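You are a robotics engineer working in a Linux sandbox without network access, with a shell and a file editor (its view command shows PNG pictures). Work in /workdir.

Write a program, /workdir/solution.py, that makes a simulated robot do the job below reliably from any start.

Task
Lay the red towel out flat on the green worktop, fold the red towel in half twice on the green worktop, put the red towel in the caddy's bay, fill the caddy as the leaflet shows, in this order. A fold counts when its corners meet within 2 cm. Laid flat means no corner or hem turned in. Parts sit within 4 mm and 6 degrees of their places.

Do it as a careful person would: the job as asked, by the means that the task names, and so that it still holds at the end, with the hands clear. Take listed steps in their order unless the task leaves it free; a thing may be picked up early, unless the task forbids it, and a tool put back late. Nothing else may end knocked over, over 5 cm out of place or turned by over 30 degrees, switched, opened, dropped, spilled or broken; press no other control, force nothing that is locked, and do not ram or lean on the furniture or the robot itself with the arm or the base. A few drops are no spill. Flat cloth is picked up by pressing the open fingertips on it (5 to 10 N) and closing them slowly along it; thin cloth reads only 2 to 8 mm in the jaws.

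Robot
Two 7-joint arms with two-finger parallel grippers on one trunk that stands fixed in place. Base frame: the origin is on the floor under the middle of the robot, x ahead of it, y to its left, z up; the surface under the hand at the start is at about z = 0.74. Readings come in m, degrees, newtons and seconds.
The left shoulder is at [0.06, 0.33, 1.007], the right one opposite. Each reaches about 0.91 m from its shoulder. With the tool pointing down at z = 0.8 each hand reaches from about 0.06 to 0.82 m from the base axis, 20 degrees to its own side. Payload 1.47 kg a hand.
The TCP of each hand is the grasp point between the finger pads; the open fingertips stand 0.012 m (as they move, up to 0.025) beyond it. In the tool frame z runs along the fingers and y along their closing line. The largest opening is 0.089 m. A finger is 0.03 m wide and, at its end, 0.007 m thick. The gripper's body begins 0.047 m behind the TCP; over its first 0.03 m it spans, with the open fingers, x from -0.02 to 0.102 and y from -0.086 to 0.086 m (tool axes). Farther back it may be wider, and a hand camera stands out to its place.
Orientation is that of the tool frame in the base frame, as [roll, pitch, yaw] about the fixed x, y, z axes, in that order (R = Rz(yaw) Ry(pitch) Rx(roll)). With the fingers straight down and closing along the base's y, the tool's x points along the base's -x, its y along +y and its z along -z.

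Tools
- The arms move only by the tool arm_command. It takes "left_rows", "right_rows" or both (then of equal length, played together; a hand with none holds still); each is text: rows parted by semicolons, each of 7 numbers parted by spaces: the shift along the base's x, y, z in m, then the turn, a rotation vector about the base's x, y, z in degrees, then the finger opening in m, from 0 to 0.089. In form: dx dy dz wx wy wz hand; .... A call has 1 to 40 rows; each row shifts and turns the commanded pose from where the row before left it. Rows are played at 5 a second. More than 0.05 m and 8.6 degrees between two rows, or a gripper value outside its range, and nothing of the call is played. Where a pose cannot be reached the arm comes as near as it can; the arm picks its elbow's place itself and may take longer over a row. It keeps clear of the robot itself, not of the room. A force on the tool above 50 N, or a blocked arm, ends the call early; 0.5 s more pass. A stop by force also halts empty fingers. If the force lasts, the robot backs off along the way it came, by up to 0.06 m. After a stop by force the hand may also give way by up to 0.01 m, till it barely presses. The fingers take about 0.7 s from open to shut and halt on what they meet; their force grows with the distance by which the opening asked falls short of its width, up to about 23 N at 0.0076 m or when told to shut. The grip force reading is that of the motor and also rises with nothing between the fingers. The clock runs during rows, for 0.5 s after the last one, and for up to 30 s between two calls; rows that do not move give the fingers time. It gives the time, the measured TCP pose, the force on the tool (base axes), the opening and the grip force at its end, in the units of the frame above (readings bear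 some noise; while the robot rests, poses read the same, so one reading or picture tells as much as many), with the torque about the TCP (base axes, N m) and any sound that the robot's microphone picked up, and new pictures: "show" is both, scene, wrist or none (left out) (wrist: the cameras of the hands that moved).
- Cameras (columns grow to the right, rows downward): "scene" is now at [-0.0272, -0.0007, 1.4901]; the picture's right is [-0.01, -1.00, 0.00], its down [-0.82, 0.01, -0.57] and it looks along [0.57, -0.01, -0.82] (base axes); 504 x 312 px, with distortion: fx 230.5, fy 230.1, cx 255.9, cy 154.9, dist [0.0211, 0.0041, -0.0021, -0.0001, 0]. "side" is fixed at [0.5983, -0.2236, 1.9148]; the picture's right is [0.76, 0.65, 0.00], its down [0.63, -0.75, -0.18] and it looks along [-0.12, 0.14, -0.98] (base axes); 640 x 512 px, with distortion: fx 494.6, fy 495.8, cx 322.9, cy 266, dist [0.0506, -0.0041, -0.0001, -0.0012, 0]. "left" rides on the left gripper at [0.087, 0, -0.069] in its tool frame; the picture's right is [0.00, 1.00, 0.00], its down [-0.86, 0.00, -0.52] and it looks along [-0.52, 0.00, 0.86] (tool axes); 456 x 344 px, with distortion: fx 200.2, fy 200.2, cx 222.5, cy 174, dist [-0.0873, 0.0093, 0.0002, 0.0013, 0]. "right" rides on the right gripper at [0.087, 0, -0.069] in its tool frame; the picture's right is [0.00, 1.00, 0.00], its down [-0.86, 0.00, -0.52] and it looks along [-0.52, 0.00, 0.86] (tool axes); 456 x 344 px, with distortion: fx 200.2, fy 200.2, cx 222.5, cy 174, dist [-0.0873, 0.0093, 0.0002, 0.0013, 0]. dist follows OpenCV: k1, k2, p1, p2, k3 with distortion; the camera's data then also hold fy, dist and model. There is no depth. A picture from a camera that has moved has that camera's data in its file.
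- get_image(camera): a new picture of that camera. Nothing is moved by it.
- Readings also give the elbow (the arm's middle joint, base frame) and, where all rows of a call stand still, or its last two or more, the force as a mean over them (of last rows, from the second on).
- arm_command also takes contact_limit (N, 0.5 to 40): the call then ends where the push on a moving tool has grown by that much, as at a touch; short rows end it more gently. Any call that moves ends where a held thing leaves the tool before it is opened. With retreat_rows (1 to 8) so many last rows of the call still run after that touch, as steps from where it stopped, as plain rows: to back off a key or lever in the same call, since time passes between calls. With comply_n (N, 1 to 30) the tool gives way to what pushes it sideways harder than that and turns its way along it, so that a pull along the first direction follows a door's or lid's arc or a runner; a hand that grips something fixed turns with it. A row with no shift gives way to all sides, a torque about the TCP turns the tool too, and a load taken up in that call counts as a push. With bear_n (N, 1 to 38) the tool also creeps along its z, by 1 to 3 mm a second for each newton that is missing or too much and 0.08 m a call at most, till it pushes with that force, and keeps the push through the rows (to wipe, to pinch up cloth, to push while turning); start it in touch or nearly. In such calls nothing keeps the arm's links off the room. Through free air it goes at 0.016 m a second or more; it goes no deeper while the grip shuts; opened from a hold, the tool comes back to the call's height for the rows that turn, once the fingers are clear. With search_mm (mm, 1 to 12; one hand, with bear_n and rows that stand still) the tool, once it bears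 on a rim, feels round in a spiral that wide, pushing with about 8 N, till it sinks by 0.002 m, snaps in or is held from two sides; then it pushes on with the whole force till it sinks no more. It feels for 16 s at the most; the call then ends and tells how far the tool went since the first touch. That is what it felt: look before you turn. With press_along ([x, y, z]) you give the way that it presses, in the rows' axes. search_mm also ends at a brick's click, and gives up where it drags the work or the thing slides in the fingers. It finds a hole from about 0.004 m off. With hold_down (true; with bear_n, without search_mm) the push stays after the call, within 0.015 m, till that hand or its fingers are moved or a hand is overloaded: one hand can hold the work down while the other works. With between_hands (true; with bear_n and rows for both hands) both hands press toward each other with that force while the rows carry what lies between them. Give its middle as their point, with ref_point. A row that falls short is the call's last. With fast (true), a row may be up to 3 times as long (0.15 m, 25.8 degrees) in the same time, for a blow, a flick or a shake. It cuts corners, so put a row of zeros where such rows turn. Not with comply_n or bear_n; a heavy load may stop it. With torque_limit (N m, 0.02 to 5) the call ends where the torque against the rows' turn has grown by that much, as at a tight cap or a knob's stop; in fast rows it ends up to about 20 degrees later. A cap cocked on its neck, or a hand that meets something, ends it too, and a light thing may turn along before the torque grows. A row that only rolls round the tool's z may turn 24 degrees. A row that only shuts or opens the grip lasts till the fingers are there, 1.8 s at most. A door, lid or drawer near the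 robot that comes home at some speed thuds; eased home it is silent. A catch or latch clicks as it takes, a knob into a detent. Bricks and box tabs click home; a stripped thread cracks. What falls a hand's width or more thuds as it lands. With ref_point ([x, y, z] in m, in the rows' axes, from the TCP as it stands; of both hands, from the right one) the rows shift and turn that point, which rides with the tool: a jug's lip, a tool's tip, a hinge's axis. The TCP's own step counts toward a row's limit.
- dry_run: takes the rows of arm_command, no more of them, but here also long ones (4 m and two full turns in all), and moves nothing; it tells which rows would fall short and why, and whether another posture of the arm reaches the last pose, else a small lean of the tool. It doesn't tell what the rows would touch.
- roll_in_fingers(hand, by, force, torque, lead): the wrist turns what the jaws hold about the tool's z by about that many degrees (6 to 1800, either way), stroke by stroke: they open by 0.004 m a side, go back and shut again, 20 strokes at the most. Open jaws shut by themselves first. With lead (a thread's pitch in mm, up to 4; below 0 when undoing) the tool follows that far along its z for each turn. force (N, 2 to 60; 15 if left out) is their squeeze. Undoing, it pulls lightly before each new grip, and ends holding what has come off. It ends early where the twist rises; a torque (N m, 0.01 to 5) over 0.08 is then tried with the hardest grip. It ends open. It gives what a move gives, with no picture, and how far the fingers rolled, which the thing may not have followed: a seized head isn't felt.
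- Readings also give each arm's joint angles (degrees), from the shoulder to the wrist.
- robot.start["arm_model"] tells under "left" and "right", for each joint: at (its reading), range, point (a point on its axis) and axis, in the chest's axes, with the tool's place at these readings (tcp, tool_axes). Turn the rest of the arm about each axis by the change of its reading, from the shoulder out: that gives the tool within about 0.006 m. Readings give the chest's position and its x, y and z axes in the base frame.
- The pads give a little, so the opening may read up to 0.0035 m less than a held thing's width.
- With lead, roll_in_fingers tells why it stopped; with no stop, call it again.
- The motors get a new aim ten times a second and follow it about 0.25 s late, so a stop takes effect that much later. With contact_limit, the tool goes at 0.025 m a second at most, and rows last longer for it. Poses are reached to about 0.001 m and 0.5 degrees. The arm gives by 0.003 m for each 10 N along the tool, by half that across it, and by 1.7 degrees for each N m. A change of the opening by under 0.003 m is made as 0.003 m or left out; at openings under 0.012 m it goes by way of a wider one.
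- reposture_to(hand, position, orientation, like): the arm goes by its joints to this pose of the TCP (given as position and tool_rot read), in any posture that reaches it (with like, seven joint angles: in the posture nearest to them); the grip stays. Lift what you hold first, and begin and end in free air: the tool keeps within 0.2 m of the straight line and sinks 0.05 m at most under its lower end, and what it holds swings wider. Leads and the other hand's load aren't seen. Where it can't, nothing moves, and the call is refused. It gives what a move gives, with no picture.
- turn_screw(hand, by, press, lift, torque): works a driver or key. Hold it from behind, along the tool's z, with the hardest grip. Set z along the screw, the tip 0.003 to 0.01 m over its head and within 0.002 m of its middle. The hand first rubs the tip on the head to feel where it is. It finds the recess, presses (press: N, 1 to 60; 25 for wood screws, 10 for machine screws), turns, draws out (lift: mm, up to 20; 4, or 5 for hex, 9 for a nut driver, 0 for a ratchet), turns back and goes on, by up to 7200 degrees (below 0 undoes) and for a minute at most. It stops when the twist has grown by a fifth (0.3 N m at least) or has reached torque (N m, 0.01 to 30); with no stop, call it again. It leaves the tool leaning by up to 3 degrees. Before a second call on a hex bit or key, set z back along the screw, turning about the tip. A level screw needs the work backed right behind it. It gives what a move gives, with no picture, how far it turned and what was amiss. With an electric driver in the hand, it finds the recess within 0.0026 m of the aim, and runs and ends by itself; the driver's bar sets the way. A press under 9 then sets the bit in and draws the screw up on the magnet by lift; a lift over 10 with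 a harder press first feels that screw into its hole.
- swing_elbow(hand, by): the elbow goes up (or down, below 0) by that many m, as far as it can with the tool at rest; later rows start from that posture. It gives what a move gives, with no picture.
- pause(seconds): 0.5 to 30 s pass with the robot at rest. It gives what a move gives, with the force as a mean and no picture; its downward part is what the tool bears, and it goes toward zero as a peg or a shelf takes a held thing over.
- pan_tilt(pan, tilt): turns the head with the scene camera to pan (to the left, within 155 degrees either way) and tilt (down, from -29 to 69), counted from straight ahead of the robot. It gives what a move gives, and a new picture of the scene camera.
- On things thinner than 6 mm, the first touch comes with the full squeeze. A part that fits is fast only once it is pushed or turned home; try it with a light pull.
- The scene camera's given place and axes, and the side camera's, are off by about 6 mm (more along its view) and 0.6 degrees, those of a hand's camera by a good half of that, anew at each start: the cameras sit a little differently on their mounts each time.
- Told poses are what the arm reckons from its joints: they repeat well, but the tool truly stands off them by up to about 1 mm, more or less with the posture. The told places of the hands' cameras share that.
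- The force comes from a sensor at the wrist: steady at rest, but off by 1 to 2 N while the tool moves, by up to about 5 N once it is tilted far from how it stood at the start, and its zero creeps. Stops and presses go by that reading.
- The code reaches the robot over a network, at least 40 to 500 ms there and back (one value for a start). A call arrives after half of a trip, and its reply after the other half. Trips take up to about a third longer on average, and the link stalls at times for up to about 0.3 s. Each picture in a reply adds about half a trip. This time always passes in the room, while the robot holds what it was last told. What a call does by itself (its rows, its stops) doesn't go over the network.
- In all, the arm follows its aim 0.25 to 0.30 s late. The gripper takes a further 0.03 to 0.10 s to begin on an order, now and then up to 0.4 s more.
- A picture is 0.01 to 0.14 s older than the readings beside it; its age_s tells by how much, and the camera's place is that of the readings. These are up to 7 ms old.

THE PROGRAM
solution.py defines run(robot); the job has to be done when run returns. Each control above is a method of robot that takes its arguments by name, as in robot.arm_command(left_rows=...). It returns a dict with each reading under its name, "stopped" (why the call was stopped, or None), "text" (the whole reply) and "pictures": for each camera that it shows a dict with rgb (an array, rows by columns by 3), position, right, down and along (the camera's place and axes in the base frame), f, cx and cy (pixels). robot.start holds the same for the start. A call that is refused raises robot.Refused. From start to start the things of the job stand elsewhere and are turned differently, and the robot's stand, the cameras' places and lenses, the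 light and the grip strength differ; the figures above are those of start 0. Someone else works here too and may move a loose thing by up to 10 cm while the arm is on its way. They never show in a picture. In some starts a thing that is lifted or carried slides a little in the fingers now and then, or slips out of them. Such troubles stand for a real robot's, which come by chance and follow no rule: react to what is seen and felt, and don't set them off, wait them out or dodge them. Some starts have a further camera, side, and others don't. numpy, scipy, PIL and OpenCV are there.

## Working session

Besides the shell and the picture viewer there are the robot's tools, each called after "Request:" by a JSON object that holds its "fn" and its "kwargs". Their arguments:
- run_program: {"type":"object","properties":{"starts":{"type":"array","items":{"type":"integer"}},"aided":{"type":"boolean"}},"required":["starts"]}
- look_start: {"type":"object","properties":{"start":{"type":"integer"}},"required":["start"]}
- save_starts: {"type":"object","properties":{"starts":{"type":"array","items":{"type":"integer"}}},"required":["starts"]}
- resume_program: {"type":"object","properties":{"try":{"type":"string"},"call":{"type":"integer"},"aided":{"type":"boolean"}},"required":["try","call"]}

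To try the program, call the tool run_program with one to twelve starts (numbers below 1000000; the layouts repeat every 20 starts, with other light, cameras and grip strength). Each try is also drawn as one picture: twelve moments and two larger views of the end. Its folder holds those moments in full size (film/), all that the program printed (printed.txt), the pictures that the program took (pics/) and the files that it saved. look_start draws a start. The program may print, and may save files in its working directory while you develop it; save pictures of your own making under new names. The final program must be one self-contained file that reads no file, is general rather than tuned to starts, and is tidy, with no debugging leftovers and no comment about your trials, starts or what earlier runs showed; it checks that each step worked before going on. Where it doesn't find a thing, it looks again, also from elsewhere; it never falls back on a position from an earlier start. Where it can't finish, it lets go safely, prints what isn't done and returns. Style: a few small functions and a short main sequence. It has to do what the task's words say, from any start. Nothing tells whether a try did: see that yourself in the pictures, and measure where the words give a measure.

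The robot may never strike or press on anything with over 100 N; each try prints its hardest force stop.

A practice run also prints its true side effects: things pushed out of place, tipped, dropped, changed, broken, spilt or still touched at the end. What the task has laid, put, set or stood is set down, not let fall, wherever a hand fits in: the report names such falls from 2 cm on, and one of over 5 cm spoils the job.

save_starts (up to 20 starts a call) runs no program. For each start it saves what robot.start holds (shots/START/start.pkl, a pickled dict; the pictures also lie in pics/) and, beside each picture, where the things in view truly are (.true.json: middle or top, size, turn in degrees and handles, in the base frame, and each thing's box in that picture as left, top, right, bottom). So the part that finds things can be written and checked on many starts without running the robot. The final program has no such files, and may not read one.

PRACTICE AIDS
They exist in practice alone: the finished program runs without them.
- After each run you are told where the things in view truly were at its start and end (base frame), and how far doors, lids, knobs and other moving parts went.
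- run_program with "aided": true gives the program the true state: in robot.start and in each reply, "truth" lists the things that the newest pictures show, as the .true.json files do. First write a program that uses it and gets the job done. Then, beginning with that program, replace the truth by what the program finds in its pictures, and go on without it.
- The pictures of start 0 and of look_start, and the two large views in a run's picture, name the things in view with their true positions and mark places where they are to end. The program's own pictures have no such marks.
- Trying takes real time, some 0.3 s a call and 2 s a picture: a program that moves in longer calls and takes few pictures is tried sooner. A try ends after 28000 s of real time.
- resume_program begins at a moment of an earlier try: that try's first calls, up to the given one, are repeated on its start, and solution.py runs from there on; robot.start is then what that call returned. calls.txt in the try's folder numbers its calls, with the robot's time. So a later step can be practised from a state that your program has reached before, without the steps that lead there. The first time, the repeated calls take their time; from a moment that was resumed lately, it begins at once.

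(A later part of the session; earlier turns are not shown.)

```bash
cd /workdir; sed -n '/^def take_end/,/^def fold_twice/p' dev/g_towel_052.py; cat dev/m7.py; cat dev/zs.py; cat dev/mk.sh dev/mkr.sh; python3 dev/t28.py 52 | cut -c1-220
```

```text
def take_end(arms):
    """Change the right hand's hold from the strip's corner to the middle of its end, with the left hand's help."""
    corner = np.append(fingertips(arms.at(RIGHT))[:2] + [0.04, 0], TABLE + 0.075)
    carry(arms, {RIGHT: [tipped(corner, -90)]}, 0.02)
    astride = tipped(corner + [0, 0.036, -0.035], 90, 0.07, (0, -45))
    away = -0.09 * attitude(astride).apply(UP)
    travel(arms, LEFT, changed(astride, away), 0.9)
    arms.move({LEFT: [astride]}, 0.02)
    carry(arms, {LEFT: [changed(astride, opening=0.03), changed(astride, opening=0)]}, rest=2)
    arms.move({RIGHT: [tipped(corner, -90, 0.025)]}, rest=1)
    arms.move({RIGHT: [tipped(corner + [0, -0.05, 0.03], -90, 0.025)]}, 0.025)
    rise = np.array([0.03, 0, 0.137])
    take = tipped(corner + rise + [0, 0.012, -0.057], -90, 0, (0, 70))
    lower = changed(take, attitude(take).apply([SLIDE, 0, 0.13 * SLIDE]))
    carry(arms, {LEFT: [changed(astride, rise, opening=0)]}, 0.025)
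    for aside in (0.018, 0.028, 0.008):
        round_end = changed(take, (-aside, 0), opening=OPEN)
        arms.move({RIGHT: [changed(round_end, -0.09 * attitude(take).apply(UP))]}, rest=2)
        arms.move({RIGHT: [round_end]}, 0.02)
        arms.move({RIGHT: [changed(take, (-aside / 2, 0), opening=0.055), changed(take, opening=0.03), changed(take, opening=0.013)]}, rest=2)
        arms.move({RIGHT: [changed(lower, opening=0.013), lower]}, 0.012, 2)
        log('pinched', [arms.width(h) for h in SIDE])  #DEV
        if 0.00225 < arms.width(RIGHT) < 0.0045:
            break
        arms.move({RIGHT: [changed(lower, opening=0.05)]}, rest=1)
    else:
        raise Failed("the strip's end was not caught")
    arms.move({LEFT: [changed(astride, rise, opening=0.03)]}, rest=1)
    arms.move({LEFT: [changed(astride, rise + away, opening=0.03)]}, 0.025)
    arms.look(RIGHT)  #DEV


def draw_strip(arms, scene):
    """Draw the strip straight, up to the caddy; gives the far corner of its free end and its bearing."""
    park(arms, LEFT)
    x, y, _ = fingertips(arms.at(RIGHT))
    goal = on_caddy(scene.caddy, box(*CADDY_HALF))[:, 1].max() - 0.03
    carry(arms, {RIGHT: [tipped((x, y - 0.03, TABLE + 0.19), -90), tipped((x + SLIDE, goal, TABLE + 0.17), 0)]}, 0.025)
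    strip = look_at_towel(arms, scene, LEFT, (x + 0.02, goal + 0.29), 0.3)
    park(arms, LEFT)
    return strip.far_left()


def fold_over(arms, corner, heading, margins):
    """Turn the held end over onto the free one, again till the stripes show that they meet, and let go."""
    def at(across, along, z):
        lean = -LEAN * np.clip(2 - along / 0.11, 0, 1) * unit(heading)
        return tipped(np.append(corner + turned([across, along], heading + 90), TABLE + z), heading - 90, 0, lean)

    hold, half = np.array([0.069 - SLIDE, 0.055]), TOWEL_LENGTH / 2 - 0.005
    for attempt in range(3):
        across, reach = hold[0], half - hold[1]
        back = [at(across, half - 0.75 * reach, 0.55 * reach), at(across, half - 0.2 * reach, 0.95 * reach), at(across, half + 0.04, 0.9 * reach)]
        arc = [at(across, half - ahead * reach, up * reach) for ahead, up in ((0, 1.1), (0.63, 0.8), (0.88, 0.45), (0.95, 0.2))]
        carry(arms, {RIGHT: (back if attempt else []) + arc + [at(*hold, 0.016)]}, 0.02, 1)
        beyond = overhang(arms.look(RIGHT), corner, heading + 90, margins)
        log('landing', hold * 1000, beyond * 1000)  #DEV
        if (abs(beyond + [0.003, 0.007]) < 0.012).all():
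            break
        hold += (beyond + [0.003, 0.007]) * [1, 0.6]
    here, way = arms.at(RIGHT), unit(heading)
    arms.move({RIGHT: [changed(here, 0.008 * way, opening=0.02)]}, rest=2)
    arms.move({RIGHT: [changed(here, 0.045 * way, z=here[2] + up, opening=0.02) for up in (0, 0.07)]}, 0.012)


def fold_twice(arms, scene, flat):
ORDER=[83,84,81,82,85,86,88,90,91,92,94,95]
K=ORDER.index(START) if START in ORDER else 0
SLIDE=(0.025,0.045)[K%2]; LEAN=(0,25)[K//2%2]; FORCE=(20,20,14)[K//4%3]
log('variant',SLIDE,LEAN,FORCE)
def run(robot):
    arms=Arms(robot); scene=get_ready(arms)
    try:
        flat=lay_flat(arms,scene); stow(arms,scene,fold_twice(arms,scene,flat))
    except Failed as f:
        log('FAILED',f); SNAP(arms,'failed')
import re
TRY,START=map(int,re.findall(r'(\d+)_start(\d+)',os.getcwd())[0])
def SNAP(arms,tag=''):
    r=arms.robot.get_image(camera='scene'); arms.n+=1
    cv2.imwrite(f'h{arms.n:03d}.png',r['pictures']['scene']['rgb'][...,::-1])
    for t in r.get('truth') or []:
        if t['name']=='red towel': arms.things['red towel']=t; log(f'#{arms.n} snap',np.round(np.array(t['own_corners'])*1000).astype(int).tolist(),tag)
# mk.sh main.py : dev build;  mk.sh : final build
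cd /workdir
if [ -n "$1" ]; then cat src/[a-y]_*.py $1 > solution.py; else cat src/[a-z]_*.py | grep -v '#DEV' > solution.py; fi
python3 -m py_compile solution.py && wc -l solution.py
# mkr.sh run main.py : build with the scenes of an earlier run, for resume_program
python3 - "$1" > /tmp/head.py <<'P'
import sys,glob,re
print('SAVED={')
for d in sorted(glob.glob(f'runs/{int(sys.argv[1]):03d}_start*')):
    t=open(d+'/log.txt').read(); m=re.search(r'Scene\(.*?places=\[\]\)',t,re.S)
    if not m: continue
    sh={h:[float(x)/1000 for x in v.split()] for h,v in re.findall(r'shift (\w+) \[(.*?)\]',t)}
    print(d.split('start')[1],':(',' '.join(m[0].replace('array','np.array').split()),',',sh,'),')
print('''}
import re
TRY,START=map(int,re.findall(r'(\\d+)_start(\\d+)',os.getcwd())[0])
def resume(robot):
    arms=Arms(robot); scene,sh=SAVED[START]; log(scene)
    for h in sh: arms.camera_shift[h]=np.array(sh[h]); log('shift',h,np.array(sh[h])*1000)
    return arms,scene
def HANG(arms):
    r=arms.robot.get_image(camera='scene'); arms.n+=1
    cv2.imwrite(f'h{arms.n:03d}.png',r['pictures']['scene']['rgb'][...,::-1])''')
P
cat /tmp/head.py "$2" > /tmp/main.py; sh dev/mk.sh /tmp/main.py
81 0.025 25 20 f9.7 scrape#46 f9.9 scrape#74 f3.8 sk7.7 sk6.4 sk3.1 tugs8 shear1,1 p28,28 F1 -3,-2|-3,-2 p25,25 
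   #154 corner 551,94,90 -4,-1|5,-2 #157 [44,55]>-2,-6 
   #163 stack 163,225 -4,-1|10,-4 halves 8,-8 MAX 19 p120 #165 FAILED the towel slipped fai11 | END MAX 11 
82 0.045 25 20 f4.6 sk4.8 tugs3 shear4,5 p25,25 F1 -4,-3|-5,-5 p25,27 
   #80 corner 501,166,92 -4,-3|5,-1 #83 [24,55]>-3,-4 
   #89 stack 165,223 -3,-3|8,0 halves 10,-12 MAX 19 p67 #91 FAILED the towel slipped fai11 | END MAX 11 
83 0.025 0 20 f3.4 sk4.6 tugs3 shear4,4 p23,23 F1 -6,-4|-6,-7 p20,29 
   #80 corner 444,151,90 -6,-4|6,1 #83 [44,55]>0,-3 
   #89 stack 160,228 -6,-4|6,-5 halves 10,-4 MAX 16 p81 #91 FAILED the towel slipped fai12 | END MAX 12 
84 0.045 0 20 f4.8 sk16.3 sk11.0 sk4.9 tugs2 shear6,4 p63,23 F1 2,-5|-9,-6 p23,32 
   #78 corner 406,202,94 2,-5|3,-4 #81 [24,55]>4,-6 
   #87 stack 158,226 1,-6|15,-13 halves 5,-4 MAX 20 p107 #89 FAILED the towel slipped fai29 | END MAX 29 
85 0.025 0 20 f5.5 sk-0.7 tugs3 shear1,0 p23,23 F1 -5,-2|-3,-2 p23,32 
   #79 corner 500,87,89 -5,-2|-4,-30 #82 [44,55]>1,-4 
   #88 stack 167,228 -5,-1|9,-11 halves 7,-6 MAX 25 p72 #90 FAILED the towel slipped fai10 | END MAX 10 
86 0.045 0 20 f59.2 scrape#42 f3.5 sk1.4 tugs5 shear2,0 p27,27 F1 2,0|3,1 p23,27 
   #106 corner 448,175,92 -4,5|3,0 #109 [24,55]>3,-10 
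   #115 stack 168,224 -6,-5|3,1 halves -12,21 MAX 30 p120 #117 FAILED the towel slipped fai85 | END MAX 85 
88 0.025 25 20 f28.1 scrape#42 f3.3 sk-9.1 sk-6.3 sk-4.0 tugs3 shear-6,0 p26,26 F1 3,-2|6,-1 p23,23 
   #119 corner 507,89,90 -5,3|6,-1 #122 [44,55]>1,-1 
   #128 stack 163,227 -7,9|6,-1 halves -10,10 MAX 23 p79 #130 FAILED the towel slipped fai9 | END MAX 9 
90 0.045 25 20 f47.1 scrape#43 f4.2 sk2.6 tugs5 shear1,2 p53,24 F1 6,5|-3,5 p24,27 
   #107 corner 497,102,92 12,19|-2,4 #110 [24,55]>1,4 
   #116 stack 156,226 2,58|-2,5 halves 1,28 MAX 69 p121 #118 FAILED the towel slipped fai44 | END MAX 44 
91 0.025 0 14 f5.5 sk20.7 sk15.5 sk7.3 tugs2 shear3,6 p24,24 F1 -5,-4|-6,-4 p24,24 
   #83 corner 413,216,90 -5,-3|3,0 #86 [44,55]>0,-2 
   #92 stack 158,225 -5,-3|6,-8 halves 6,-6 MAX 15 p92 #94 FAILED the towel slipped fai8 | END MAX 8 
92 0.045 0 14 f30.0 scrape#43 f5.2 sk-9.5 sk-7.6 sk-4.5 tugs3 shear-3,-2 p24,24 F1 3,-2|5,-2 p24,27 
   #118 corner 454,215,91 -4,1|5,-2 #121 [24,55]>-3,-4 
   #127 stack 162,224 -14,16|5,-1 halves -8,8 MAX 25 p80 #129 FAILED the towel slipped fai12 | END MAX 12 
94 0.025 25 14 f6.3 sk6.8 sk4.4 tugs3 shear5,4 p25,25 F1 -6,-3|-6,-3 p25,21 p25,32 
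   #90 corner 411,184,92 -6,-3|1,5 #93 [44,55]>-5,-6 REC REC 
   #106 stack 168,222 -7,-4|5,4 halves 4,-39 MAX 43 p72 LB0.0 rai27 han31 in 71 ope69 bay 5330 0 #126 stowed MAX 71 | END MAX 71 
95 0.045 25 14 f5.5 sk3.2 tugs3 shear5,4 p24,24 F1 -5,-3|-4,-5 p24,24 
   #78 corner 546,116,92 -5,-3|6,-7 #81 [24,55]>1,-3 REC 
   #90 stack 164,222 -5,-2|6,1 halves 10,-10 MAX 18 p96 #92 FAILED the towel slipped fai8 | END MAX 8 
```

```bash
cd /workdir; cat dev/t28.py dev/t34.py dev/ms.py dev/zj.py; cat src/a_base.py
```

```text
# t28.py run [starts] : fold and stow statistics
import sys,re,glob,numpy as np,itertools
run=int(sys.argv[1])
for d in sorted(glob.glob(f'runs/{run:03d}_start*'),key=lambda d:int(d.split('start')[1])):
    if len(sys.argv)>2 and d.split('start')[1] not in sys.argv[2].split(','): continue
    out=[d.split('start')[1]]; C=None; tugs=0; n=0
    f=lambda v:','.join(str(int(round(x))) for x in v)
    mx=lambda: f'MAX {max(np.linalg.norm(a-b) for a,b in itertools.combinations(C,2)):.0f}'
    for l in open(d+'/log.txt'):
        m=re.match(r'#(\d+) (look \w+|snap) (\[\[.*?\]\])(.*)',l)
        tag=None
        if m:
            C=np.array(eval(m[3])); n=m[1]
            if m[2]=='snap': tag=m[4].strip()
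        if l.startswith('draw'): tugs+=1
        if l.startswith('variant'): out.append(l[8:].strip())
        if l.startswith('flat'): out.append('f'+l.split()[1])
        if l.startswith('skew'): out.append('sk'+l.split()[1])
        if l.startswith('scrape'): out.append(f'scrape#{n}')
        if l.startswith('RECOVER'): out.append('REC')
        if l.startswith('FAILED'): out.append(f'#{n} '+l.strip())
        if l.startswith('pinched'): out.append('p'+f(np.array(eval(l[8:]))*1e4))
        if l.startswith('aim'):
            u=(C[2]+C[3]-C[0]-C[1])[:2]; u=u/np.linalg.norm(u)
            out.append(f'tugs{tugs} shear'+f([(C[1]-C[0])[:2]@u,(C[2]-C[3])[:2]@u]))
        nums=[float(x) for x in re.findall(r'-?\d+\.?\d*',l)]
        if l.startswith('widths'): out.append('W'+f(nums))
        if l.startswith('corner'): out.append(f'\n   #{n} corner {f(nums[:3])} {f((C[1]-C[0])[:2])}|{f((C[2]-C[3])[:2])}')
        if l.startswith('landing'): out.append(f'#{n} [{f(nums[:2])}]>{f(nums[2:])}')
        if l.startswith('left behind'): out.append('LB'+l.split()[2])
        if l.startswith('unfold'): out.append(f'\n   #{n} '+l.strip())
        if l.startswith('shake'): out.append(f'\n   #{n} '+l.strip())
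        if l.startswith('bay'): out.append(l.strip())
        if l.startswith('fill'): out.append(l.split()[1][0].upper())
        if l.startswith('stand_up'): out.append(f'#{n} UP')
        if 'left the tool' in l: out.append('SLIP'+l.split()[0])
        if tag=='doubled': out.append(f'F1 {f((C[1]-C[0])[:2])}|{f((C[2]-C[3])[:2])}')
        elif l.startswith('stack'): out.append(f'\n   #{n} stack {f(nums)} {f((C[1]-C[0])[:2])}|{f((C[2]-C[3])[:2])} halves {f(((C[2]+C[3]-C[0]-C[1])/2)[:2])} {mx()}')
        elif l.startswith('stowed'): out.append(f'#{n} stowed {mx()}')
        elif tag: out.append(f'{tag[:3]}{mx()[4:]}')
    print(*out,'| END',mx(),open(d+'/printed.txt').read().strip().split('\n')[-1][:100])
# t34.py run : held pair relative to the right fingertips in the tool frame (toward camera, across, back along fingers) after the take and at landing
import sys,re,glob,numpy as np,pickle
exec(open('src/a_base.py').read())
f=lambda v:','.join(str(int(round(x))) for x in v)
for run in sys.argv[1:]:
  for d in sorted(glob.glob(f'runs/{int(run):03d}_start*')):
    order=None; out=[d[5:]]; on=0; pin=''
    for l in open(d+'/log.txt'):
        m=re.match(r'#(\d+) (look \w+|snap) (\[\[.*?\]\])(.*)',l)
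        if m: C=np.array(eval(m[3]))
        if l.startswith('aim'):
            left=np.argsort(-C[:,1]); L=sorted(left[:2],key=lambda i:C[i,0]); R=sorted(left[2:],key=lambda i:C[i,0]); order=[L[1],L[0],R[0],R[1]]
        if m and 'doubled' in m[4]: on=1; out.append('F1 '+f((C[order[2]]-C[order[3]])[:2]))
        if on and l.startswith('pinched'): out.append('p'+f([eval(l[8:])[1]*1e4]))
        if on and on<3 and m and m[2]=='look right':
            p=pickle.load(open(d+f'/p{int(m[1]):03d}.pkl','rb'))['at']; A=attitude(p); tip=(p[:3]+0.025*A.apply(UP))*1000
            rel=A.inv().apply(C[order[2:]]-tip)*[1,1,-1]
            out.append('| U '+f(rel[0])+' D '+f(rel[1])); on+=1
        if l.startswith('stack'):
            c=C[order]; out.append('| stack '+'  '.join(f((x-c[0])[:2]) for x in c[1:])); break
    print(*out)
# ms.py cols specs : small crops of hand pictures
import sys,pickle,cv2,numpy as np
ims=[]; cols=int(sys.argv[1])
for spec in sys.argv[2:]:
    run,s,cs=spec.split(':')
    for c in cs.split(','):
        d=pickle.load(open(f'runs/{int(run):03d}_start{s}/p{int(c):03d}.pkl','rb')); im=d['pic']['rgb'][...,::-1]
        im=cv2.resize(im[60:300,90:410] if d['width']<0.02 else im[35:170,135:315],(224,168),interpolation=cv2.INTER_AREA)
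        cv2.putText(im,f"{s}:{c}",(3,14),0,0.45,(0,255,255),1); ims.append(im)
while len(ims)%cols: ims.append(ims[0]*0)
cv2.imwrite('view/a.png',np.vstack([np.hstack(ims[i:i+cols]) for i in range(0,len(ims),cols)]))
# zj.py cols run:start:call,... : zoom on the fingertips in hand pictures
import sys,pickle,cv2,numpy as np
ims=[]; cols=int(sys.argv[1])
for spec in sys.argv[2:]:
    run,s,cs=spec.split(':')
    for c in cs.split(','):
        d=pickle.load(open(f'runs/{int(run):03d}_start{s}/p{int(c):03d}.pkl','rb'))
        im=cv2.resize(d['pic']['rgb'][165:290,160:290,::-1],None,fx=2.5,fy=2.5,interpolation=cv2.INTER_CUBIC)
        im=np.uint8(255*(im/255.)**0.7)
        cv2.putText(im,f"{s}:{c} w{d['width']*1000:.1f}",(3,14),0,0.5,(0,255,255),1); ims.append(im)
while len(ims)%cols: ims.append(ims[0]*0)
cv2.imwrite('view/a.png',np.vstack([np.hstack(ims[i:i+cols]) for i in range(0,len(ims),cols)]))
"""Lay a towel flat, fold it twice, stow it in the caddy's bay and fill the caddy's holes.

A hand's pose is the array [x, y, z, heading, lean x, lean y, opening]: the heading is the
bearing from the TCP to the hand's camera, the lean is how far the fingers point off the vertical.
"""
import os, pickle, time  #DEV
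from collections import namedtuple
from contextlib import suppress
from itertools import chain

import cv2
import numpy as np
from scipy import ndimage, optimize
from scipy.spatial.transform import Rotation

LEFT, RIGHT = "left", "right"
SHOULDER = {LEFT: np.array([0.06, 0.33, 1.007]), RIGHT: np.array([0.06, -0.33, 1.007])}
OPEN = 0.089
TABLE = 0.74
UP = np.array([0.0, 0.0, 1.0])
np.set_printoptions(precision=3, suppress=True, linewidth=200)  #DEV
def log(*a):  #DEV
    with open('log.txt', 'a') as f: print(*a, file=f)  #DEV


class Failed(Exception):
    """A step did not work out."""


# ---------------------------------------------------------------- geometry

def unit(degrees):
    return np.array([np.cos(np.radians(degrees)), np.sin(np.radians(degrees))])


def bearing(vector):
    return np.degrees(np.arctan2(vector[1], vector[0]))


def wrap(degrees, period=360.0):
    return (degrees + period / 2) % period - period / 2


def length(vector):
    return np.linalg.norm(vector, axis=-1)


def turned(points, degrees):
    return np.asarray(points) @ np.array([unit(degrees), unit(degrees + 90)])


def pose(xy, z, heading, opening, lean=(0, 0)):
    return np.array([xy[0], xy[1], z, heading, lean[0], lean[1], opening], float)


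def changed(old, shift=(0, 0, 0), z=None, heading=None, lean=None, opening=None):
    new = old.copy()
    new[:len(shift)] += shift
    for index, value in ((2, z), (3, heading), (slice(4, 6), lean), (6, opening)):
        if value is not None:
            new[index] = value
    return new


def attitude(p):
    return Rotation.from_rotvec([p[5], -p[4], 0], degrees=True) * Rotation.from_euler("xz", [180, p[3]], degrees=True)


def azimuth(hand, xy):
    return bearing(np.asarray(xy)[:2] - SHOULDER[hand][:2])


def wrist(hand, p):
    """Where a pose puts the wrist, counted from the shoulder."""
    outward = np.append(unit(azimuth(hand, p)), 0)
    along = attitude(p).apply(UP)
    across = outward - along * (outward @ along)
    return p[:3] - 0.247 * along - 0.076 * across / length(across) - SHOULDER[hand]


def wrist_out(hand, p):
    return wrist(hand, p)[:2] @ unit(azimuth(hand, p))


def reachable(hand, p):
    """Whether the wrist is within reach and off the shoulder's vertical."""
    return wrist_out(hand, p) > 0.12 and 0.16 < length(wrist(hand, p)) < 0.635


def in_reach(hand, p, toward=None):
    """The pose, leant as little as makes it reachable: along a bearing, or else to or from the shoulder."""
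    way = unit(azimuth(hand, p) if toward is None else toward)
    leant = (changed(p, lean=p[4:6] + extra * way) for extra in sorted(range(-60, 61), key=abs))
    return next((q for q in leant if reachable(hand, q)), p)


def turnable(hand, xy, heading):
    """The heading nearest to the wanted one that the wrist's last joint allows at this place."""
    return azimuth(hand, xy) + np.clip(wrap(heading - azimuth(hand, xy)), -165, 165)


# ---------------------------------------------------------------- arms

class Arms:
    """Moves the hands through poses and takes their pictures."""

    def __init__(self, robot):
        self.robot = robot
        self.state = robot.start
        self.opening = {LEFT: OPEN, RIGHT: OPEN}
        self.camera_shift = {LEFT: np.zeros(3), RIGHT: np.zeros(3)}
        self.n = 0; self.things = {}  #DEV
        for h in self.opening:  #DEV
            self.opening[h] = 0.0 if self.state[h + '_finger_force'] > 8 or self.state[h + '_grip_width'] < 0.009 else min(OPEN, self.state[h + '_grip_width'])  #DEV

    def at(self, hand):
        turn = Rotation.from_euler("xyz", self.state[hand + "_tool_rot"], degrees=True)
        along = turn.apply([0, 0, 1])
        lean = unit(bearing(along)) * np.degrees(np.arccos(np.clip(-along[2], -1, 1)))
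        heading = bearing((Rotation.from_rotvec([-lean[1], lean[0], 0], degrees=True) * turn).apply([1, 0, 0]))
        place = self.state[hand + "_position"]
        wound = azimuth(hand, place) + self.state[hand + "_joint angles"][6] * (1 if hand == LEFT else -1)
        return pose(place, place[2], wound + wrap(heading - wound), self.opening[hand], lean)

    def width(self, hand):
        return self.state[hand + "_grip_width"]

    def twisted(self, hand):
        """Whether the upper arm has rolled so far that the shoulder will soon be at its end."""
        return abs(self.state[hand + "_joint angles"][2]) > 75

    def call(self, control, **arguments):
        try:
            self.state = control(**arguments)
        except self.robot.Refused as refusal:
            raise Failed(f"the robot refused a move ({refusal})")

    def move(self, paths, step=0.045, rest=0, **options):
        """Go through each hand's list of poses, leg by leg together; tells whether the hands fell short."""
        paths = {hand: np.vstack([self.at(hand), path]) for hand, path in paths.items()}
        rows = {hand: [] for hand in paths}
        for leg in range(len(next(iter(paths.values()))) - 1):
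            spans = [path[leg + 1] - path[leg] for path in paths.values()]
            count = max(max(length(s[:3]) / step, (abs(s[3]) + length(s[4:6])) / 8, 1) for s in spans)
            for hand, path in paths.items():
                poses = np.linspace(path[leg], path[leg + 1], int(np.ceil(count)) + 1)
                rows[hand] += [[*(b[:3] - a[:3]), *(attitude(b) * attitude(a).inv()).as_rotvec(degrees=True), b[6]]
                               for a, b in zip(poses, poses[1:])]
        self.play({hand: r + [[0] * 6 + r[-1][6:]] * rest for hand, r in rows.items()}, **options)
        return bool(self.state["stopped"]) or any(length(self.at(hand)[:3] - path[-1, :3]) > 0.012 for hand, path in paths.items())

    def play(self, rows, **options):
        """Play rows in calls that each turn the hands by a limited angle, since the elbows swing along."""
        rows = {hand: np.array(r, float) for hand, r in rows.items()}
        while len(next(iter(rows.values()))):
            count = min(40, *(np.sum(np.cumsum(abs(r[:, 5])) < 95) for r in rows.values()))
            for hand in rows:
                self.mind_elbow(hand)
            texts = {hand + "_rows": ";".join(" ".join(f"{v:.5f}" for v in row) for row in r[:count]) for hand, r in rows.items()}
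            t0 = self.state['time_s']  #DEV
            self.call(self.robot.arm_command, **texts, **options)
            self.opening.update({hand: r[:count][-1, 6] for hand, r in rows.items()})
            self.n += 1; s = self.state  #DEV
            short = [l[:130] for l in s['text'].split('\n') if 'out of reach' in l or 'sound' in l or 'clear of' in l or 'first touch' in l]  #DEV
            log(f"#{self.n} t={s['time_s']:.1f} ({s['time_s']-t0:.1f})", *[f"{h[0].upper()} {self.at(h)[:3]} {self.at(h)[3:6].round().astype(int)} F{s[h+'_force']} w{s[h+'_grip_width']} j{np.round(s[h+'_joint angles']).astype(int)}" for h in rows], (s['stopped'] or '')[:110], *short)  #DEV
            for t in s.get('truth') or []:  #DEV
                if t['name'] == 'red towel' and getattr(self, 'trace', 0): log('   T', np.round(np.array(t['own_corners']) * 1000).astype(int).tolist())  #DEV
            if self.state["stopped"]:
                return
            rows = {hand: r[count:] for hand, r in rows.items()}

    def mind_elbow(self, hand):
        """Raise an elbow that has swung aside, where it might meet a wall."""
        reach = wrist(hand, self.at(hand))
        elbow = self.state[hand + "_elbow"] - SHOULDER[hand]
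        aside = elbow[:2] @ unit(bearing(reach) + 90)
        if abs(aside) > 0.02 + 0.35 * length(np.cross(elbow, reach)) / length(reach):
            self.call(self.robot.swing_elbow, hand=hand, by=0.3)
            self.n += 1; log(f"#{self.n} t={self.state['time_s']:.1f} swing", hand, elbow, self.state[hand + '_elbow'] - SHOULDER[hand], self.state['stopped'])  #DEV

    def unwind(self, hand, p):
        """Go by the joints to a pose, with the elbow up and the wrist in the middle of its range."""
        swing = azimuth(hand, p) * (-1 if hand == LEFT else 1)
        self.call(self.robot.reposture_to, hand=hand, position=list(p[:3]), like=[swing, -30, 0, 135, 0, 60, swing],
                  orientation=list(attitude(p).as_euler("xyz", degrees=True)))
        self.n += 1; log(f"#{self.n} t={self.state['time_s']:.1f} reposture", hand, self.state[hand + '_joint angles'], self.state['stopped'])  #DEV

    def look(self, hand):
        reply = self.robot.get_image(camera=hand)
        self.n += 1; self.things.update({t['name']: t for t in reply.get('truth') or []})  #DEV
        pickle.dump({'pic': reply['pictures'][hand], 'truth': dict(self.things), 'at': self.at(hand), 'hand': hand, 'shift': self.camera_shift[hand], 'width': self.width(hand)}, open(f'p{self.n:03d}.pkl', 'wb'))  #DEV
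        t = self.things.get('red towel'); log(f'#{self.n} look', hand, *([np.round(np.array(t['own_corners']) * 1000).astype(int).tolist(), t['lies_open']] if t else []))  #DEV
        return View(reply["pictures"][hand], self.camera_shift[hand], self.width(hand))
```

```bash
cd /workdir; sed -i 's/eval(l\[8:\])\[1\]/eval(l[8:])[-1]/' dev/t34.py; python3 dev/t34.py 48 49 50 51 52 53 2>&1 | cut -c1-200; cat src/f_cloth.py
```

```text
048_start21 F1 -32,-10 | U 68,31,-90 D 92,-8,-98 p29 | U 71,-6,11 D 95,-10,-3 | stack -3,-10  -5,-12  2,-12
048_start39 F1 -2,-3 | U 77,-5,-83 D 75,-11,-87 p29 | U 78,-9,4 D 74,-13,3 | stack -3,-1  -2,0  -11,6
048_start44 F1 -8,-10 | U 69,-13,-83 D 74,-11,-95 p28 | U 72,-6,7 D 74,-10,4 | stack -7,-8  -3,-8  -14,-1
048_start46 F1 -4,0 | U 77,8,-82 D 75,-6,-87 p28 | U 67,-16,23 D 69,-24,3 | stack -3,-1  2,-9  -4,1
048_start48 F1 -4,6 | U 74,-11,-102 D 73,-16,-96 p29 | U 75,-9,-6 D 73,-16,7 | stack -24,7  3,-8  -6,8
048_start50 F1 -2,-1 | U 81,-5,-84 D 78,-11,-88 p29 | U 79,-10,2 D 76,-17,0 | stack -2,2  11,-7  -1,4
048_start52 F1 -1,-1 | U 74,-5,-85 D 73,-11,-89 p27 | U 74,6,6 D 71,0,4 | stack -3,2  -14,5  -15,11
048_start55 F1 -4,-5 | U 75,14,-84 D 76,-13,-88 p19 | U 68,36,11 D 73,19,0 | stack -5,2  -104,-171  -8,9
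048_start58 F1 -2,-7 | U 65,-8,-77 D 62,-10,-83 p27 | U 67,-10,8 D 61,-11,11 | stack -1,-4  -8,1  -13,6
048_start60 F1 -6,-2 | U 79,11,-88 D 75,-13,-86 p20 | U 159,25,15 D 76,3,3 | stack -4,2  -34,-175  -27,-36
048_start67 F1 -7,-3 | U 76,29,-101 D 77,-7,-89 p21 | U 153,4,9 D 73,22,1 | stack -10,9  -34,-186  -20,-54
048_start73 F1 -3,4 | U 80,2,-86 D 78,-5,-86 p29 | U 79,10,4 D 78,5,5 | stack -3,5  5,-6  1,5
049_start42 F1 -1,0 | U 76,-25,-86 D 76,-27,-86 p29 | U 75,5,7 D 70,-22,7 | stack -4,1  0,2  -11,12
049_start44 F1 -9,-9 | U 75,-32,-80 D 80,-27,-94 p28 | U 72,-14,8 D 78,-13,1 | stack -8,-8  7,-13  -5,-2
049_start45 F1 -4,-1 | U 74,-29,-87 D 74,-30,-87 p28 | U 75,-4,1 D 70,-21,4 | stack -3,-1  0,-4  -14,6
049_start48 F1 -4,6 | U 78,-25,-87 D 80,-27,-86 p29 | U 74,15,8 D 77,13,7 | stack -4,5  8,-4  -3,11
049_start51 F1 -6,-11 | U 76,-33,-78 D 75,-30,-90 p24 | U 76,-42,-76 D 75,-40,-90 p24 p24
049_start55 F1 -5,-4 | U 77,-28,-83 D 76,-34,-87 p24 | U 77,-37,-82 D 76,-42,-86 p24 p24
049_start56 F1 -2,-1 | U 78,-24,-81 D 77,-26,-82 p28 | U 78,-9,10 D 74,-14,13 | stack -5,0  11,-10  3,-2
049_start57 F1 -4,-3 | U 74,-33,-83 D 75,-33,-85 p29 | U 76,-6,6 D 71,-20,10 | stack -14,9  10,-7  1,0
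049_start60 F1 -2,0 | U 81,-18,-84 D 76,-28,-82 p29 | U 76,-14,10 D 71,-26,8 | stack -3,0  6,-4  1,3
049_start67 F1 -3,-1 | U 77,-19,-93 D 74,-21,-95 p27 | U 77,8,1 D 73,-1,2 | stack -4,3  1,-6  -8,1
049_start69 F1 -4,3 | U 76,-26,-89 D 76,-35,-87 p28 | U 77,-7,5 D 74,-18,3 | stack -2,2  6,-6  0,4
049_start73 F1 -2,2 | U 77,-21,-83 D 76,-29,-83 p29 | U 77,-2,8 D 71,-22,6 | stack -3,1  3,-6  -5,6
050_start42 F1 -5,-3 p29 | U 74,-7,14 D 74,-15,5 | U 61,-35,4 D 49,-43,4 | stack -3,-3  -1,-2  -11,6
050_start44 F1 -8,-12 p24 | U 80,-6,16 D 80,-15,10 | U 65,-39,17 D 45,-50,8 | stack -1,-10  4,-5  -9,2
050_start45 F1 -3,-2 p24 | U 78,-10,16 D 75,-20,20 | U 77,-24,20 D 64,-35,17 | stack -6,0  11,-11  0,-1
050_start48 F1 -4,5 p23 | U 81,-6,8 D 80,-18,17 | U 69,-33,8 D 57,-45,12 | stack -5,5  7,-8  -3,8
050_start51 F1 -6,2 p28 | U 75,1,4 D 76,-5,0 | U 69,-14,-1 D 60,-31,1 | stack -3,2  1,-15  -1,-5
050_start55 F1 -6,-5 p24 | U 77,-9,17 D 75,-21,17 | U 62,-38,12 D 60,-41,12 | stack -4,-3  8,-8  1,-2
050_start56 F1 -4,-1 p28 | U 76,-10,7 D 73,-13,10 | U 64,-30,2 D 49,-35,9 | stack -3,-2  6,-9  -6,0
050_start57 F1 -4,-3 p24 | U 76,-10,13 D 70,-22,10 | U 70,-25,8 D 55,-34,5 | stack -6,0  9,-10  -3,-3
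050_start60 F1 -3,-1 p29 | U 80,1,27 D 77,-16,21 | U 77,-21,26 D 69,-32,16 | stack -3,0  17,-10  6,-1
050_start67 F1 -6,-5 p27 | U 71,21,3 D 71,19,0 | U 65,8,-1 D 46,-32,13 | stack -3,-5  -6,-16  -15,11
050_start69 F1 -7,-3 p20 p20 p20 | U 23,-323,-301 D 108,-320,-307 | U 19,-258,-220 D 104,-255,-226
050_start73 F1 -3,4 p25 | U 79,-9,10 D 76,-21,17 | U 67,-36,10 D 56,-45,11 | stack -2,5  8,-6  -2,8
051_start61 F1 -2,-3 p23 | U 82,-3,20 D 74,-11,14 | U 79,-25,18 D 65,-26,13 | stack -8,2  11,-7  -7,2
051_start62 F1 -5,-4 p23 | U 80,-2,22 D 77,-19,20 | U 73,-26,21 D 64,-39,16 | stack -2,-1  3,-5  -4,1
051_start63 F1 -6,-18 p24 | U 81,-6,23 D 77,-14,6 | U 72,-19,25 D 30,-41,10 | stack 7,-14  2,4  -35,10
051_start64 F1 -10,-14 p24 | U 79,-9,21 D 79,-18,6 | U 60,-25,24 D 21,-42,12 | stack 7,-13  -3,-1  -34,4
051_start65 F1 -4,-6 p20 p25 | U 68,32,-20 D 79,-10,17 | U 72,18,3 D 59,-41,13 | stack -5,-4  -1,-70  -7,-1
051_start66 F1 -3,-1 p29 | U 75,4,31 D 78,-11,24 | U 75,-6,25 D 63,-38,15 | stack -2,0  2,-6  -4,2
051_start68 F1 -4,-1 p32 | U 77,-3,25 D 77,-8,22 | U 51,-42,10 D 50,-45,15 | stack -2,-1  -11,2  -14,12
051_start70 F1 -3,0 p36 | U 74,-1,28 D 81,0,12 | U 67,28,23 D 71,14,12 | stack -3,2  -4,-19  -6,-7
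051_start71 F1 -5,2 p24 | U 80,3,14 D 83,-6,14 | U 62,-42,12 D 51,-50,13 | stack -5,2  5,-3  -6,11
051_start72 F1 -3,3 p24 | U 80,-2,16 D 81,-9,18 | U 69,-37,13 D 58,-46,13 | stack -6,5  4,-2  -6,11
051_start74 F1 -7,-4 p23 | U 80,-8,16 D 78,-15,17 | U 76,-28,18 D 60,-41,15 | stack -7,-3  5,-6  -5,2
051_start75 F1 -6,-3 p24 | U 83,-7,19 D 78,-23,13 | U 56,-42,9 D 53,-47,10 | stack -6,0  2,-7  -5,0
052_start81 F1 -3,-2 p25 | U 57,-3,26 D 55,-5,22 | U 58,-9,27 D 50,-5,20 | stack -4,-1  11,-11  1,-7
052_start82 F1 -5,-5 p27 | U 37,-4,26 D 35,-7,24 | U 39,-1,27 D 33,-3,23 | stack -3,-3  13,-13  5,-13
052_start83 F1 -6,-7 p29 | U 56,-16,25 D 54,-17,21 | U 54,-16,20 D 49,-15,13 | stack -6,-4  10,-8  4,-3
052_start84 F1 -9,-6 p32 | U 36,3,27 D 38,-1,20 | U 38,5,25 D 35,-6,20 | stack 1,-6  13,-14  -2,-1
052_start85 F1 -3,-2 p32 | U 55,16,-11 D 57,-4,15 | U 52,19,-3 D 49,-14,19 | stack -5,-1  9,-12  0,-1
052_start86 F1 -2,0 p27 | U 37,-1,18 D 35,-6,16 | U 40,1,19 D 35,-4,18 | stack -3,-1  14,-19  8,-24
052_start88 F1 -3,2 p23 | U 55,-9,21 D 52,-14,22 | U 57,-5,21 D 52,-7,20 | stack -6,1  11,-14  4,-5
052_start90 F1 -6,-5 p27 | U 31,13,-11 D 36,0,16 | U 20,27,-11 D 29,5,22 | stack 2,-5  -1,-60  1,-2
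052_start91 F1 -6,-4 p24 | U 55,0,21 D 55,-5,11 | U 53,-6,12 D 46,-16,10 | stack -5,-3  7,-12  1,-4
052_start92 F1 -3,2 p27 | U 35,-4,22 D 34,-6,21 | U 38,-3,22 D 33,-4,22 | stack -5,1  13,-16  -1,0
052_start94 F1 -6,-3 p21 p32 | U 56,-7,-24 D 50,-11,-31 | U 45,-13,-6 D 38,-12,-9 | stack -7,-4  3,-39  -2,-43
052_start95 F1 -4,-5 p24 | U 37,-3,27 D 32,-11,24 | U 39,0,28 D 32,-9,24 | stack -5,-2  11,-10  5,-11
053_start101 F1 -2,-2 p8 | U 39,-316,-249 D 60,-344,-252 p40 p35 p35 p29 p61 p51 p48 p45 p35 p24 p96 p88 p83 p29 p64 p35 p35 p40 p32
053_start102 F1 -5,-4 p0 | U -14,-312,-229 D 49,-342,-251 p36 p29 p56 p65 p56 p32 p49 p40 p36 p36 p32 p32
053_start103 F1 -5,-8 p0 | U -61,-265,-211 D -51,-294,-215 p105 p109 p105 p105 p20 p41 p37 p37 p31 p105 p51 p51 p48 p65 p48 p44 p37 p71 p71 p71 p65 p75 p48 p41 p24
053_start104 F1 -8,-2 p0 | U 51,-285,-235 D 107,-330,-247 p50 p43 p36 p11 p40 p68 p58 p40 p40 p29 p58 p22 p50 p43 p43 p58 p47 p36 p40 p32
053_start105 F1 -4,-1 p0 | U 0,-317,-236 D 20,-325,-244 p59 p40 p29 p59 p43 p36 p32 p59 p52 p49 p49 p43 p40 p32 p68 p40 p40 p36 p32
053_start106 F1 -3,2 p0 | U 12,-286,-240 D 45,-281,-252 p112 p112 p112 p112 p67 p29 p51 p45 p51 p35 p32 p83 p83 p80 p80 p80 p77 p77 p70 p58 p58 p26
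053_start108 F1 -2,3 p24 | U 78,7,19 D 79,6,17 | U 70,-26,14 D 51,-43,14 | stack -7,2  7,-1  1,10
053_start110 F1 -3,2 p0 | U -30,-360,-220 D 48,-413,-251 p36 p36 p36 p32 p76 p72 p68 p68 p68 p68 p68 p64 p28 p32
053_start111 F1 -4,-5 p0 | U -44,-265,-216 D -17,-288,-223 p112 p109 p112 p112 p91 p24 p109 p67 p61 p45 p35 p24 p24 p24 p120 p104 p99 p104 p99 p40 p32
053_start112 F1 -5,-2 p15 | U -41,-313,-219 D -9,-311,-231 p71 p41 p32 p56 p65 p68 p53 p48 p32 p36 p32 p95 p92 p92 p27
053_start114 F1 -7,-7 p0 | U 15,-283,-240 D 62,-334,-257 p67 p48 p39 p17 p123 p115 p109 p101 p76 p67 p67 p67 p84 p73 p67 p81 p59 p59 p39 p28 p53 p53 p48 p53 p45 p36 p25
053_start115 F1 -4,-5 p0 | U -56,-260,-211 D -26,-281,-224 p107 p104 p107 p107 p20 p29 p64 p81 p64 p55 p52 p43 p35 p29 p41 p41 p41 p41 p41 p41 p35 p35


# ---------------------------------------------------------------- seeing the towel

TOWEL_LENGTH, TOWEL_WIDTH, STRIPE_PITCH = 0.45, 0.30, 0.05
Tip = namedtuple("Tip", "xy inward angle blunt bent askew")


class Cloth:
    """The towel's outline on the worktop, as a view shows it, with a point each millimetre."""

    def __init__(self, view, scene):
        room = scene.room
        self.plan = plan = Plan(view, (room.front - 0.06, free_from(scene) - 0.2), (room.front + 0.57, room.left), TABLE + 0.002)
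        off_caddy = (abs(turned(plan.xy - scene.caddy[:2], -scene.caddy[2])) > CADDY_HALF + 0.012).any(-1)
        off_leaflet = (plan.xy[..., 0] < room.leaflet_foot - 0.015) | (plan.xy[..., 1] > room.leaflet_left + 0.03)
        cover = np.exp(plan.light - worktop_nearby(plan, plan.light)) * (plan.red + 1.5 * plan.blue)
        red = ((cover > 0.37) | (plan.red > 0.6)) & ndimage.binary_dilation(plan.red > 0.6, iterations=13)
        red &= off_caddy & off_leaflet & (plan.xy[..., 0] > room.front + 0.004)
        patches = blobs(ndimage.binary_opening(ndimage.binary_closing(red, iterations=2), iterations=2), 1500)
        if not patches:
            raise Failed("the towel was not found")
        self.mask = ndimage.binary_fill_holes(patches[0])
        self.middle, self.area = plan.xy[self.mask].mean(0), self.mask.sum() * plan.step ** 2
        cells = max(cv2.findContours(np.uint8(self.mask), cv2.RETR_EXTERNAL, cv2.CHAIN_APPROX_NONE)[0], key=len)[:, 0, ::-1]
        self.edge = evenly(ndimage.gaussian_filter1d(plan.low + cells * plan.step, 1.5, axis=0, mode="wrap"))
        self.visible = plan.sample(ndimage.binary_erosion(plan.seen, iterations=5) * 1.0, self.edge) > 0.5

    def tips(self):
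        """The pointed places of the outline."""
        before, after = (np.roll(self.edge, k, axis=0) - self.edge for k in (25, -25))
        opening = (bearing(before.T) - bearing(after.T)) % 360
        sharpest = (opening == ndimage.minimum_filter1d(opening, 45, mode="wrap")) & (opening < 140)
        in_view = ndimage.minimum_filter1d(self.visible, 51, mode="wrap")
        return [self.tip_at(index) for index in np.flatnonzero(sharpest & in_view)]

    def tip_at(self, index):
        sides = [self.edge.take(index + way * np.arange(8, 45), axis=0, mode="wrap") for way in (-1, 1)]
        middles = [side.mean(0) for side in sides]
        ways = [np.linalg.svd(side - m)[2][0] for side, m in zip(sides, middles)]
        ways = [way * np.sign(way @ (m - self.edge[index])) for way, m in zip(ways, middles)]
        bent = max(np.std((side - m) @ turned(way, 90)) for side, m, way in zip(sides, middles, ways))
        meeting = middles[0] + ways[0] * np.linalg.lstsq(np.array([ways[0], -ways[1]]).T, middles[1] - middles[0], rcond=None)[0][0]
        near = self.edge.take(index + np.arange(-20, 21), axis=0, mode="wrap")
        angle = (bearing(ways[0]) - bearing(ways[1])) % 360
        inward = bearing(ways[1]) + angle / 2
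        xy = near[(near @ unit(inward)).argmin()]
        return Tip(xy, inward, angle, length(near - meeting).min(), bent, self.askew(xy + 0.04 * unit(inward), inward + 45))

    def askew(self, xy, heading):
        """How little the stripes round a place run along and across a heading, from 0 to 2."""
        near = ndimage.binary_erosion(self.mask & self.plan.seen, iterations=4) & (length(self.plan.xy - xy) < 0.045)
        along, across = np.gradient(self.plan.red)
        slope = (along + 1j * across)[near] * np.exp(-1j * np.radians(heading))
        return 1 - np.sum(abs(slope) ** 2 * np.cos(4 * np.angle(slope))) / (np.sum(abs(slope) ** 2) + 1e-9)

    def frame(self, heading):
        """The bearing, near this one, of a side of the rectangle round the outline, and the outline along and across it."""
        heading += wrap(cv2.minAreaRect(np.float32(self.edge * 1000))[2] - heading, 90)
        return heading, turned(self.edge - self.middle, -heading)

    def lengthwise(self):
        """The bearing, from 0 to 180, of the outline's longer sides."""
        heading, local = self.frame(0)
        return (heading + 90 * np.ptp(local, axis=0).argmax()) % 180

    def thread(self, heading):
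        """A map of the distance along the weave in about this direction, read from the stripes that cross it."""
        plain = (self.plan.xy - self.middle) @ unit(heading)
        inner = ndimage.binary_erosion(self.mask, iterations=3) & self.plan.seen
        wave = np.where(inner, self.plan.red - self.plan.red[inner].mean(), 0) * np.exp(-2j * np.pi * plain / STRIPE_PITCH)
        wave = ndimage.gaussian_filter(wave, 22)
        usual = wave[inner].mean()
        return plain + (np.angle(usual) + np.angle(wave / usual)) * STRIPE_PITCH / (2 * np.pi)

    def sides(self, heading):
        """For the outline's two sides that face against and along a heading: their points and their places on the weave."""
        heading, local = self.frame(heading)
        low, high = local.min(0), local.max(0)
        between = (local[:, 1] > low[1] + 0.035) & (local[:, 1] < high[1] - 0.035)
        sides = [self.edge[between & (way * local[:, 0] > 0)] for way in (-1, 1)]
        thread = self.thread(heading)
        return sides, [self.plan.sample(thread, side) for side in sides], thread

    def is_open(self):
        return self.area > 0.86 * TOWEL_LENGTH * TOWEL_WIDTH

    def turned_in(self, allowed):
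        """Where the outline falls most short of a rectangle of the weave that has the towel's size; None if it lies flat."""
        heading = self.lengthwise()
        (_, ends, along), (_, hems, across) = self.sides(heading), self.sides(heading + 90)
        low = np.array([np.percentile(places[0], 25) for places in (ends, hems)])
        high = np.array([np.percentile(places[1], 75) for places in (ends, hems)])
        full = outline((low + high) / 2 + box(*(high - low) / 2), 100)
        shown = np.stack([self.plan.sample(thread, self.edge) for thread in (along, across)], -1)
        gaps = np.nan_to_num(length(full[:, None] - shown), nan=1)
        worst = gaps[gaps.min(1).argmax()]
        log('flat', round(worst.min() * 1000, 1), high - low)  #DEV
        if worst.min() > allowed or (high - low < [TOWEL_LENGTH - 0.017, TOWEL_WIDTH - 0.017]).any() or not self.visible.all():
            return self.edge[worst.argmin()]
        return None

    def skew(self):
        """How much farther to the left the far corners of the towel's ends lie than their near ones."""
        ends = [turned(end - self.middle, -self.lengthwise()) for end in self.sides(90)[0]]
        return -TOWEL_WIDTH * np.mean([np.polyfit(end[:, 1], end[:, 0], 1)[0] for end in ends])

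    def halving_line(self, heading, inset):
        """The ends, so far inside the outline, of the thread in about this direction that halves the cloth."""
        _, ends, thread = self.sides(heading + 90)
        half = np.mean([np.median(end) for end in ends])
        heading = self.frame(heading)[0]
        inside = [side + way * inset * unit(heading) for side, way in zip(self.sides(heading)[0], (1, -1))]
        return np.array([side[np.argsort(abs(self.plan.sample(thread, side) - half))[:15]].mean(0) for side in inside])

    def margins(self):
        """The places on the weave of the near side and of the right end."""
        return np.array([np.median(self.sides(heading)[1][0]) for heading in (0, 90)])

    def far_left(self):
        """The corner between the outline's far side and its left end, and the bearing of that side."""
        tip, heading = self.edge[(self.edge @ unit(55)).argmax()], 90.0
        for reach in (0.03, 0.012, 0.006):
            across, along = turned(self.edge - tip, -heading - 90).T
            side, end = (abs(across) < reach) & (abs(along - 0.085) < 0.07), (abs(along) < reach) & (abs(across - 0.05) < 0.035)
            if min(side.sum(), end.sum()) < 30:
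                raise Failed("the towel's end is out of shape")
            slope, offset = np.polyfit(along[side], across[side], 1)
            tip, heading = tip + turned([offset, np.median(along[end])], heading + 90), heading - np.degrees(slope)
        return tip, heading

    def drift(self, view, xy):
        """How far a closer view shows the cloth round a place from where this one does; NaN if it is not there."""
        close = Plan(view, xy - 0.08, xy + 0.08, self.plan.z, 0.002)

        def likeness(shift):
            both = np.array([close.red, self.plan.sample(self.plan.red, close.xy - shift)]).reshape(2, -1)
            return np.corrcoef(both[:, np.isfinite(both).all(0)])[0, 1]

        shift = climb(likeness, np.zeros(2), 0.003)
        log('drift', shift * 1000, round(likeness(shift), 2))  #DEV
        return shift if likeness(shift) > 0.7 else np.full(2, np.nan)


def overhang(view, corner, heading, margins):
    """How far a top layer with these margins reaches beyond the sides that leave a corner along and across a heading."""
    plan = Plan(view, corner - 0.2, corner + 0.2, TABLE + 0.006)
    local = turned(plan.xy - corner, -heading)
    window = plan.seen & (abs(local - [0.065, 0.125]) < 0.05).all(-1) & (plan.red > 0.1)
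    if window.sum() < 2000:
        raise Failed("the fold did not come to lie on the towel")
    pale = np.maximum(np.median(plan.red[window]) - plan.red[window], 0)
    wave = -pale @ np.exp(-2j * np.pi * local[window] / STRIPE_PITCH)
    return wrap(np.angle(wave) * STRIPE_PITCH / (2 * np.pi) - margins, STRIPE_PITCH)


def evenly(loop):
    """A closed line with its points a millimetre apart."""
    loop = np.vstack([loop, loop[:1]])
    along = np.append(0, np.cumsum(length(np.diff(loop, axis=0))))
    return np.stack([np.interp(np.arange(0, along[-1], 0.001), along, values) for values in loop.T], -1)
```

```bash
cd /workdir; for r in 046 047 048 049 050 051 052 053; do for d in runs/${r}_start*; do n=$(grep -n 'left the tool' $d/log.txt | head -3 | cut -c1-110 | tr '\n' '|'); f=$(grep -n '^fill' $d/log.txt | head -1 | cut -d: -f1); [ -n "$n" ] && echo "$d fill@$f $n"; done; done; grep -l "towel slipped" runs/04[6-9]*/printed.txt runs/05*/printed.txt runs/04[6-9]*/log.txt runs/05[013]*/log.txt
```

```text
runs/050_start42 fill@137 234:#177 t=374.0 (1.8) R [ 0.497 -0.492  0.856] [23  0  0] F[0.1, 0.0, -0.6] w0.0 j[ 13  10 -34 127   7  45 -4|258:#195 t=408.9 (2.0) R [ 0.425 -0.468  0.856] [150   0   0] F[-0.2, 0.4, -0.3] w0.0 j[   7   -6  -27  143   |
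runs/050_start55 fill@134 146:#113 t=273.8 (2.9) R [ 0.502 -0.676  0.925] [100   0   0] F[-0.5, -0.3, -0.3] w0.0 j[ -11   22  -32   99  |
runs/050_start60 fill@169 210:#163 t=409.7 (3.9) R [ 0.47  -0.378  0.905] [156   0  -2] F[-1.5, -2.3, 1.5] w0.0112 j[  40   -9  -45  135|
runs/050_start67 fill@163 247:#191 t=412.7 (2.0) R [ 0.298 -0.408  0.857] [160   0   0] F[0.3, -0.4, -0.3] w0.0 j[   7  -41  -29  168  -|
runs/053_start101 fill@ 134:#111 t=259.1 (2.4) L [0.553 0.016 0.951] [90  0  0] F[0.1, 0.3, 0.3] w0.0024 j[ 53  25 -25  89  11  68 116|
```

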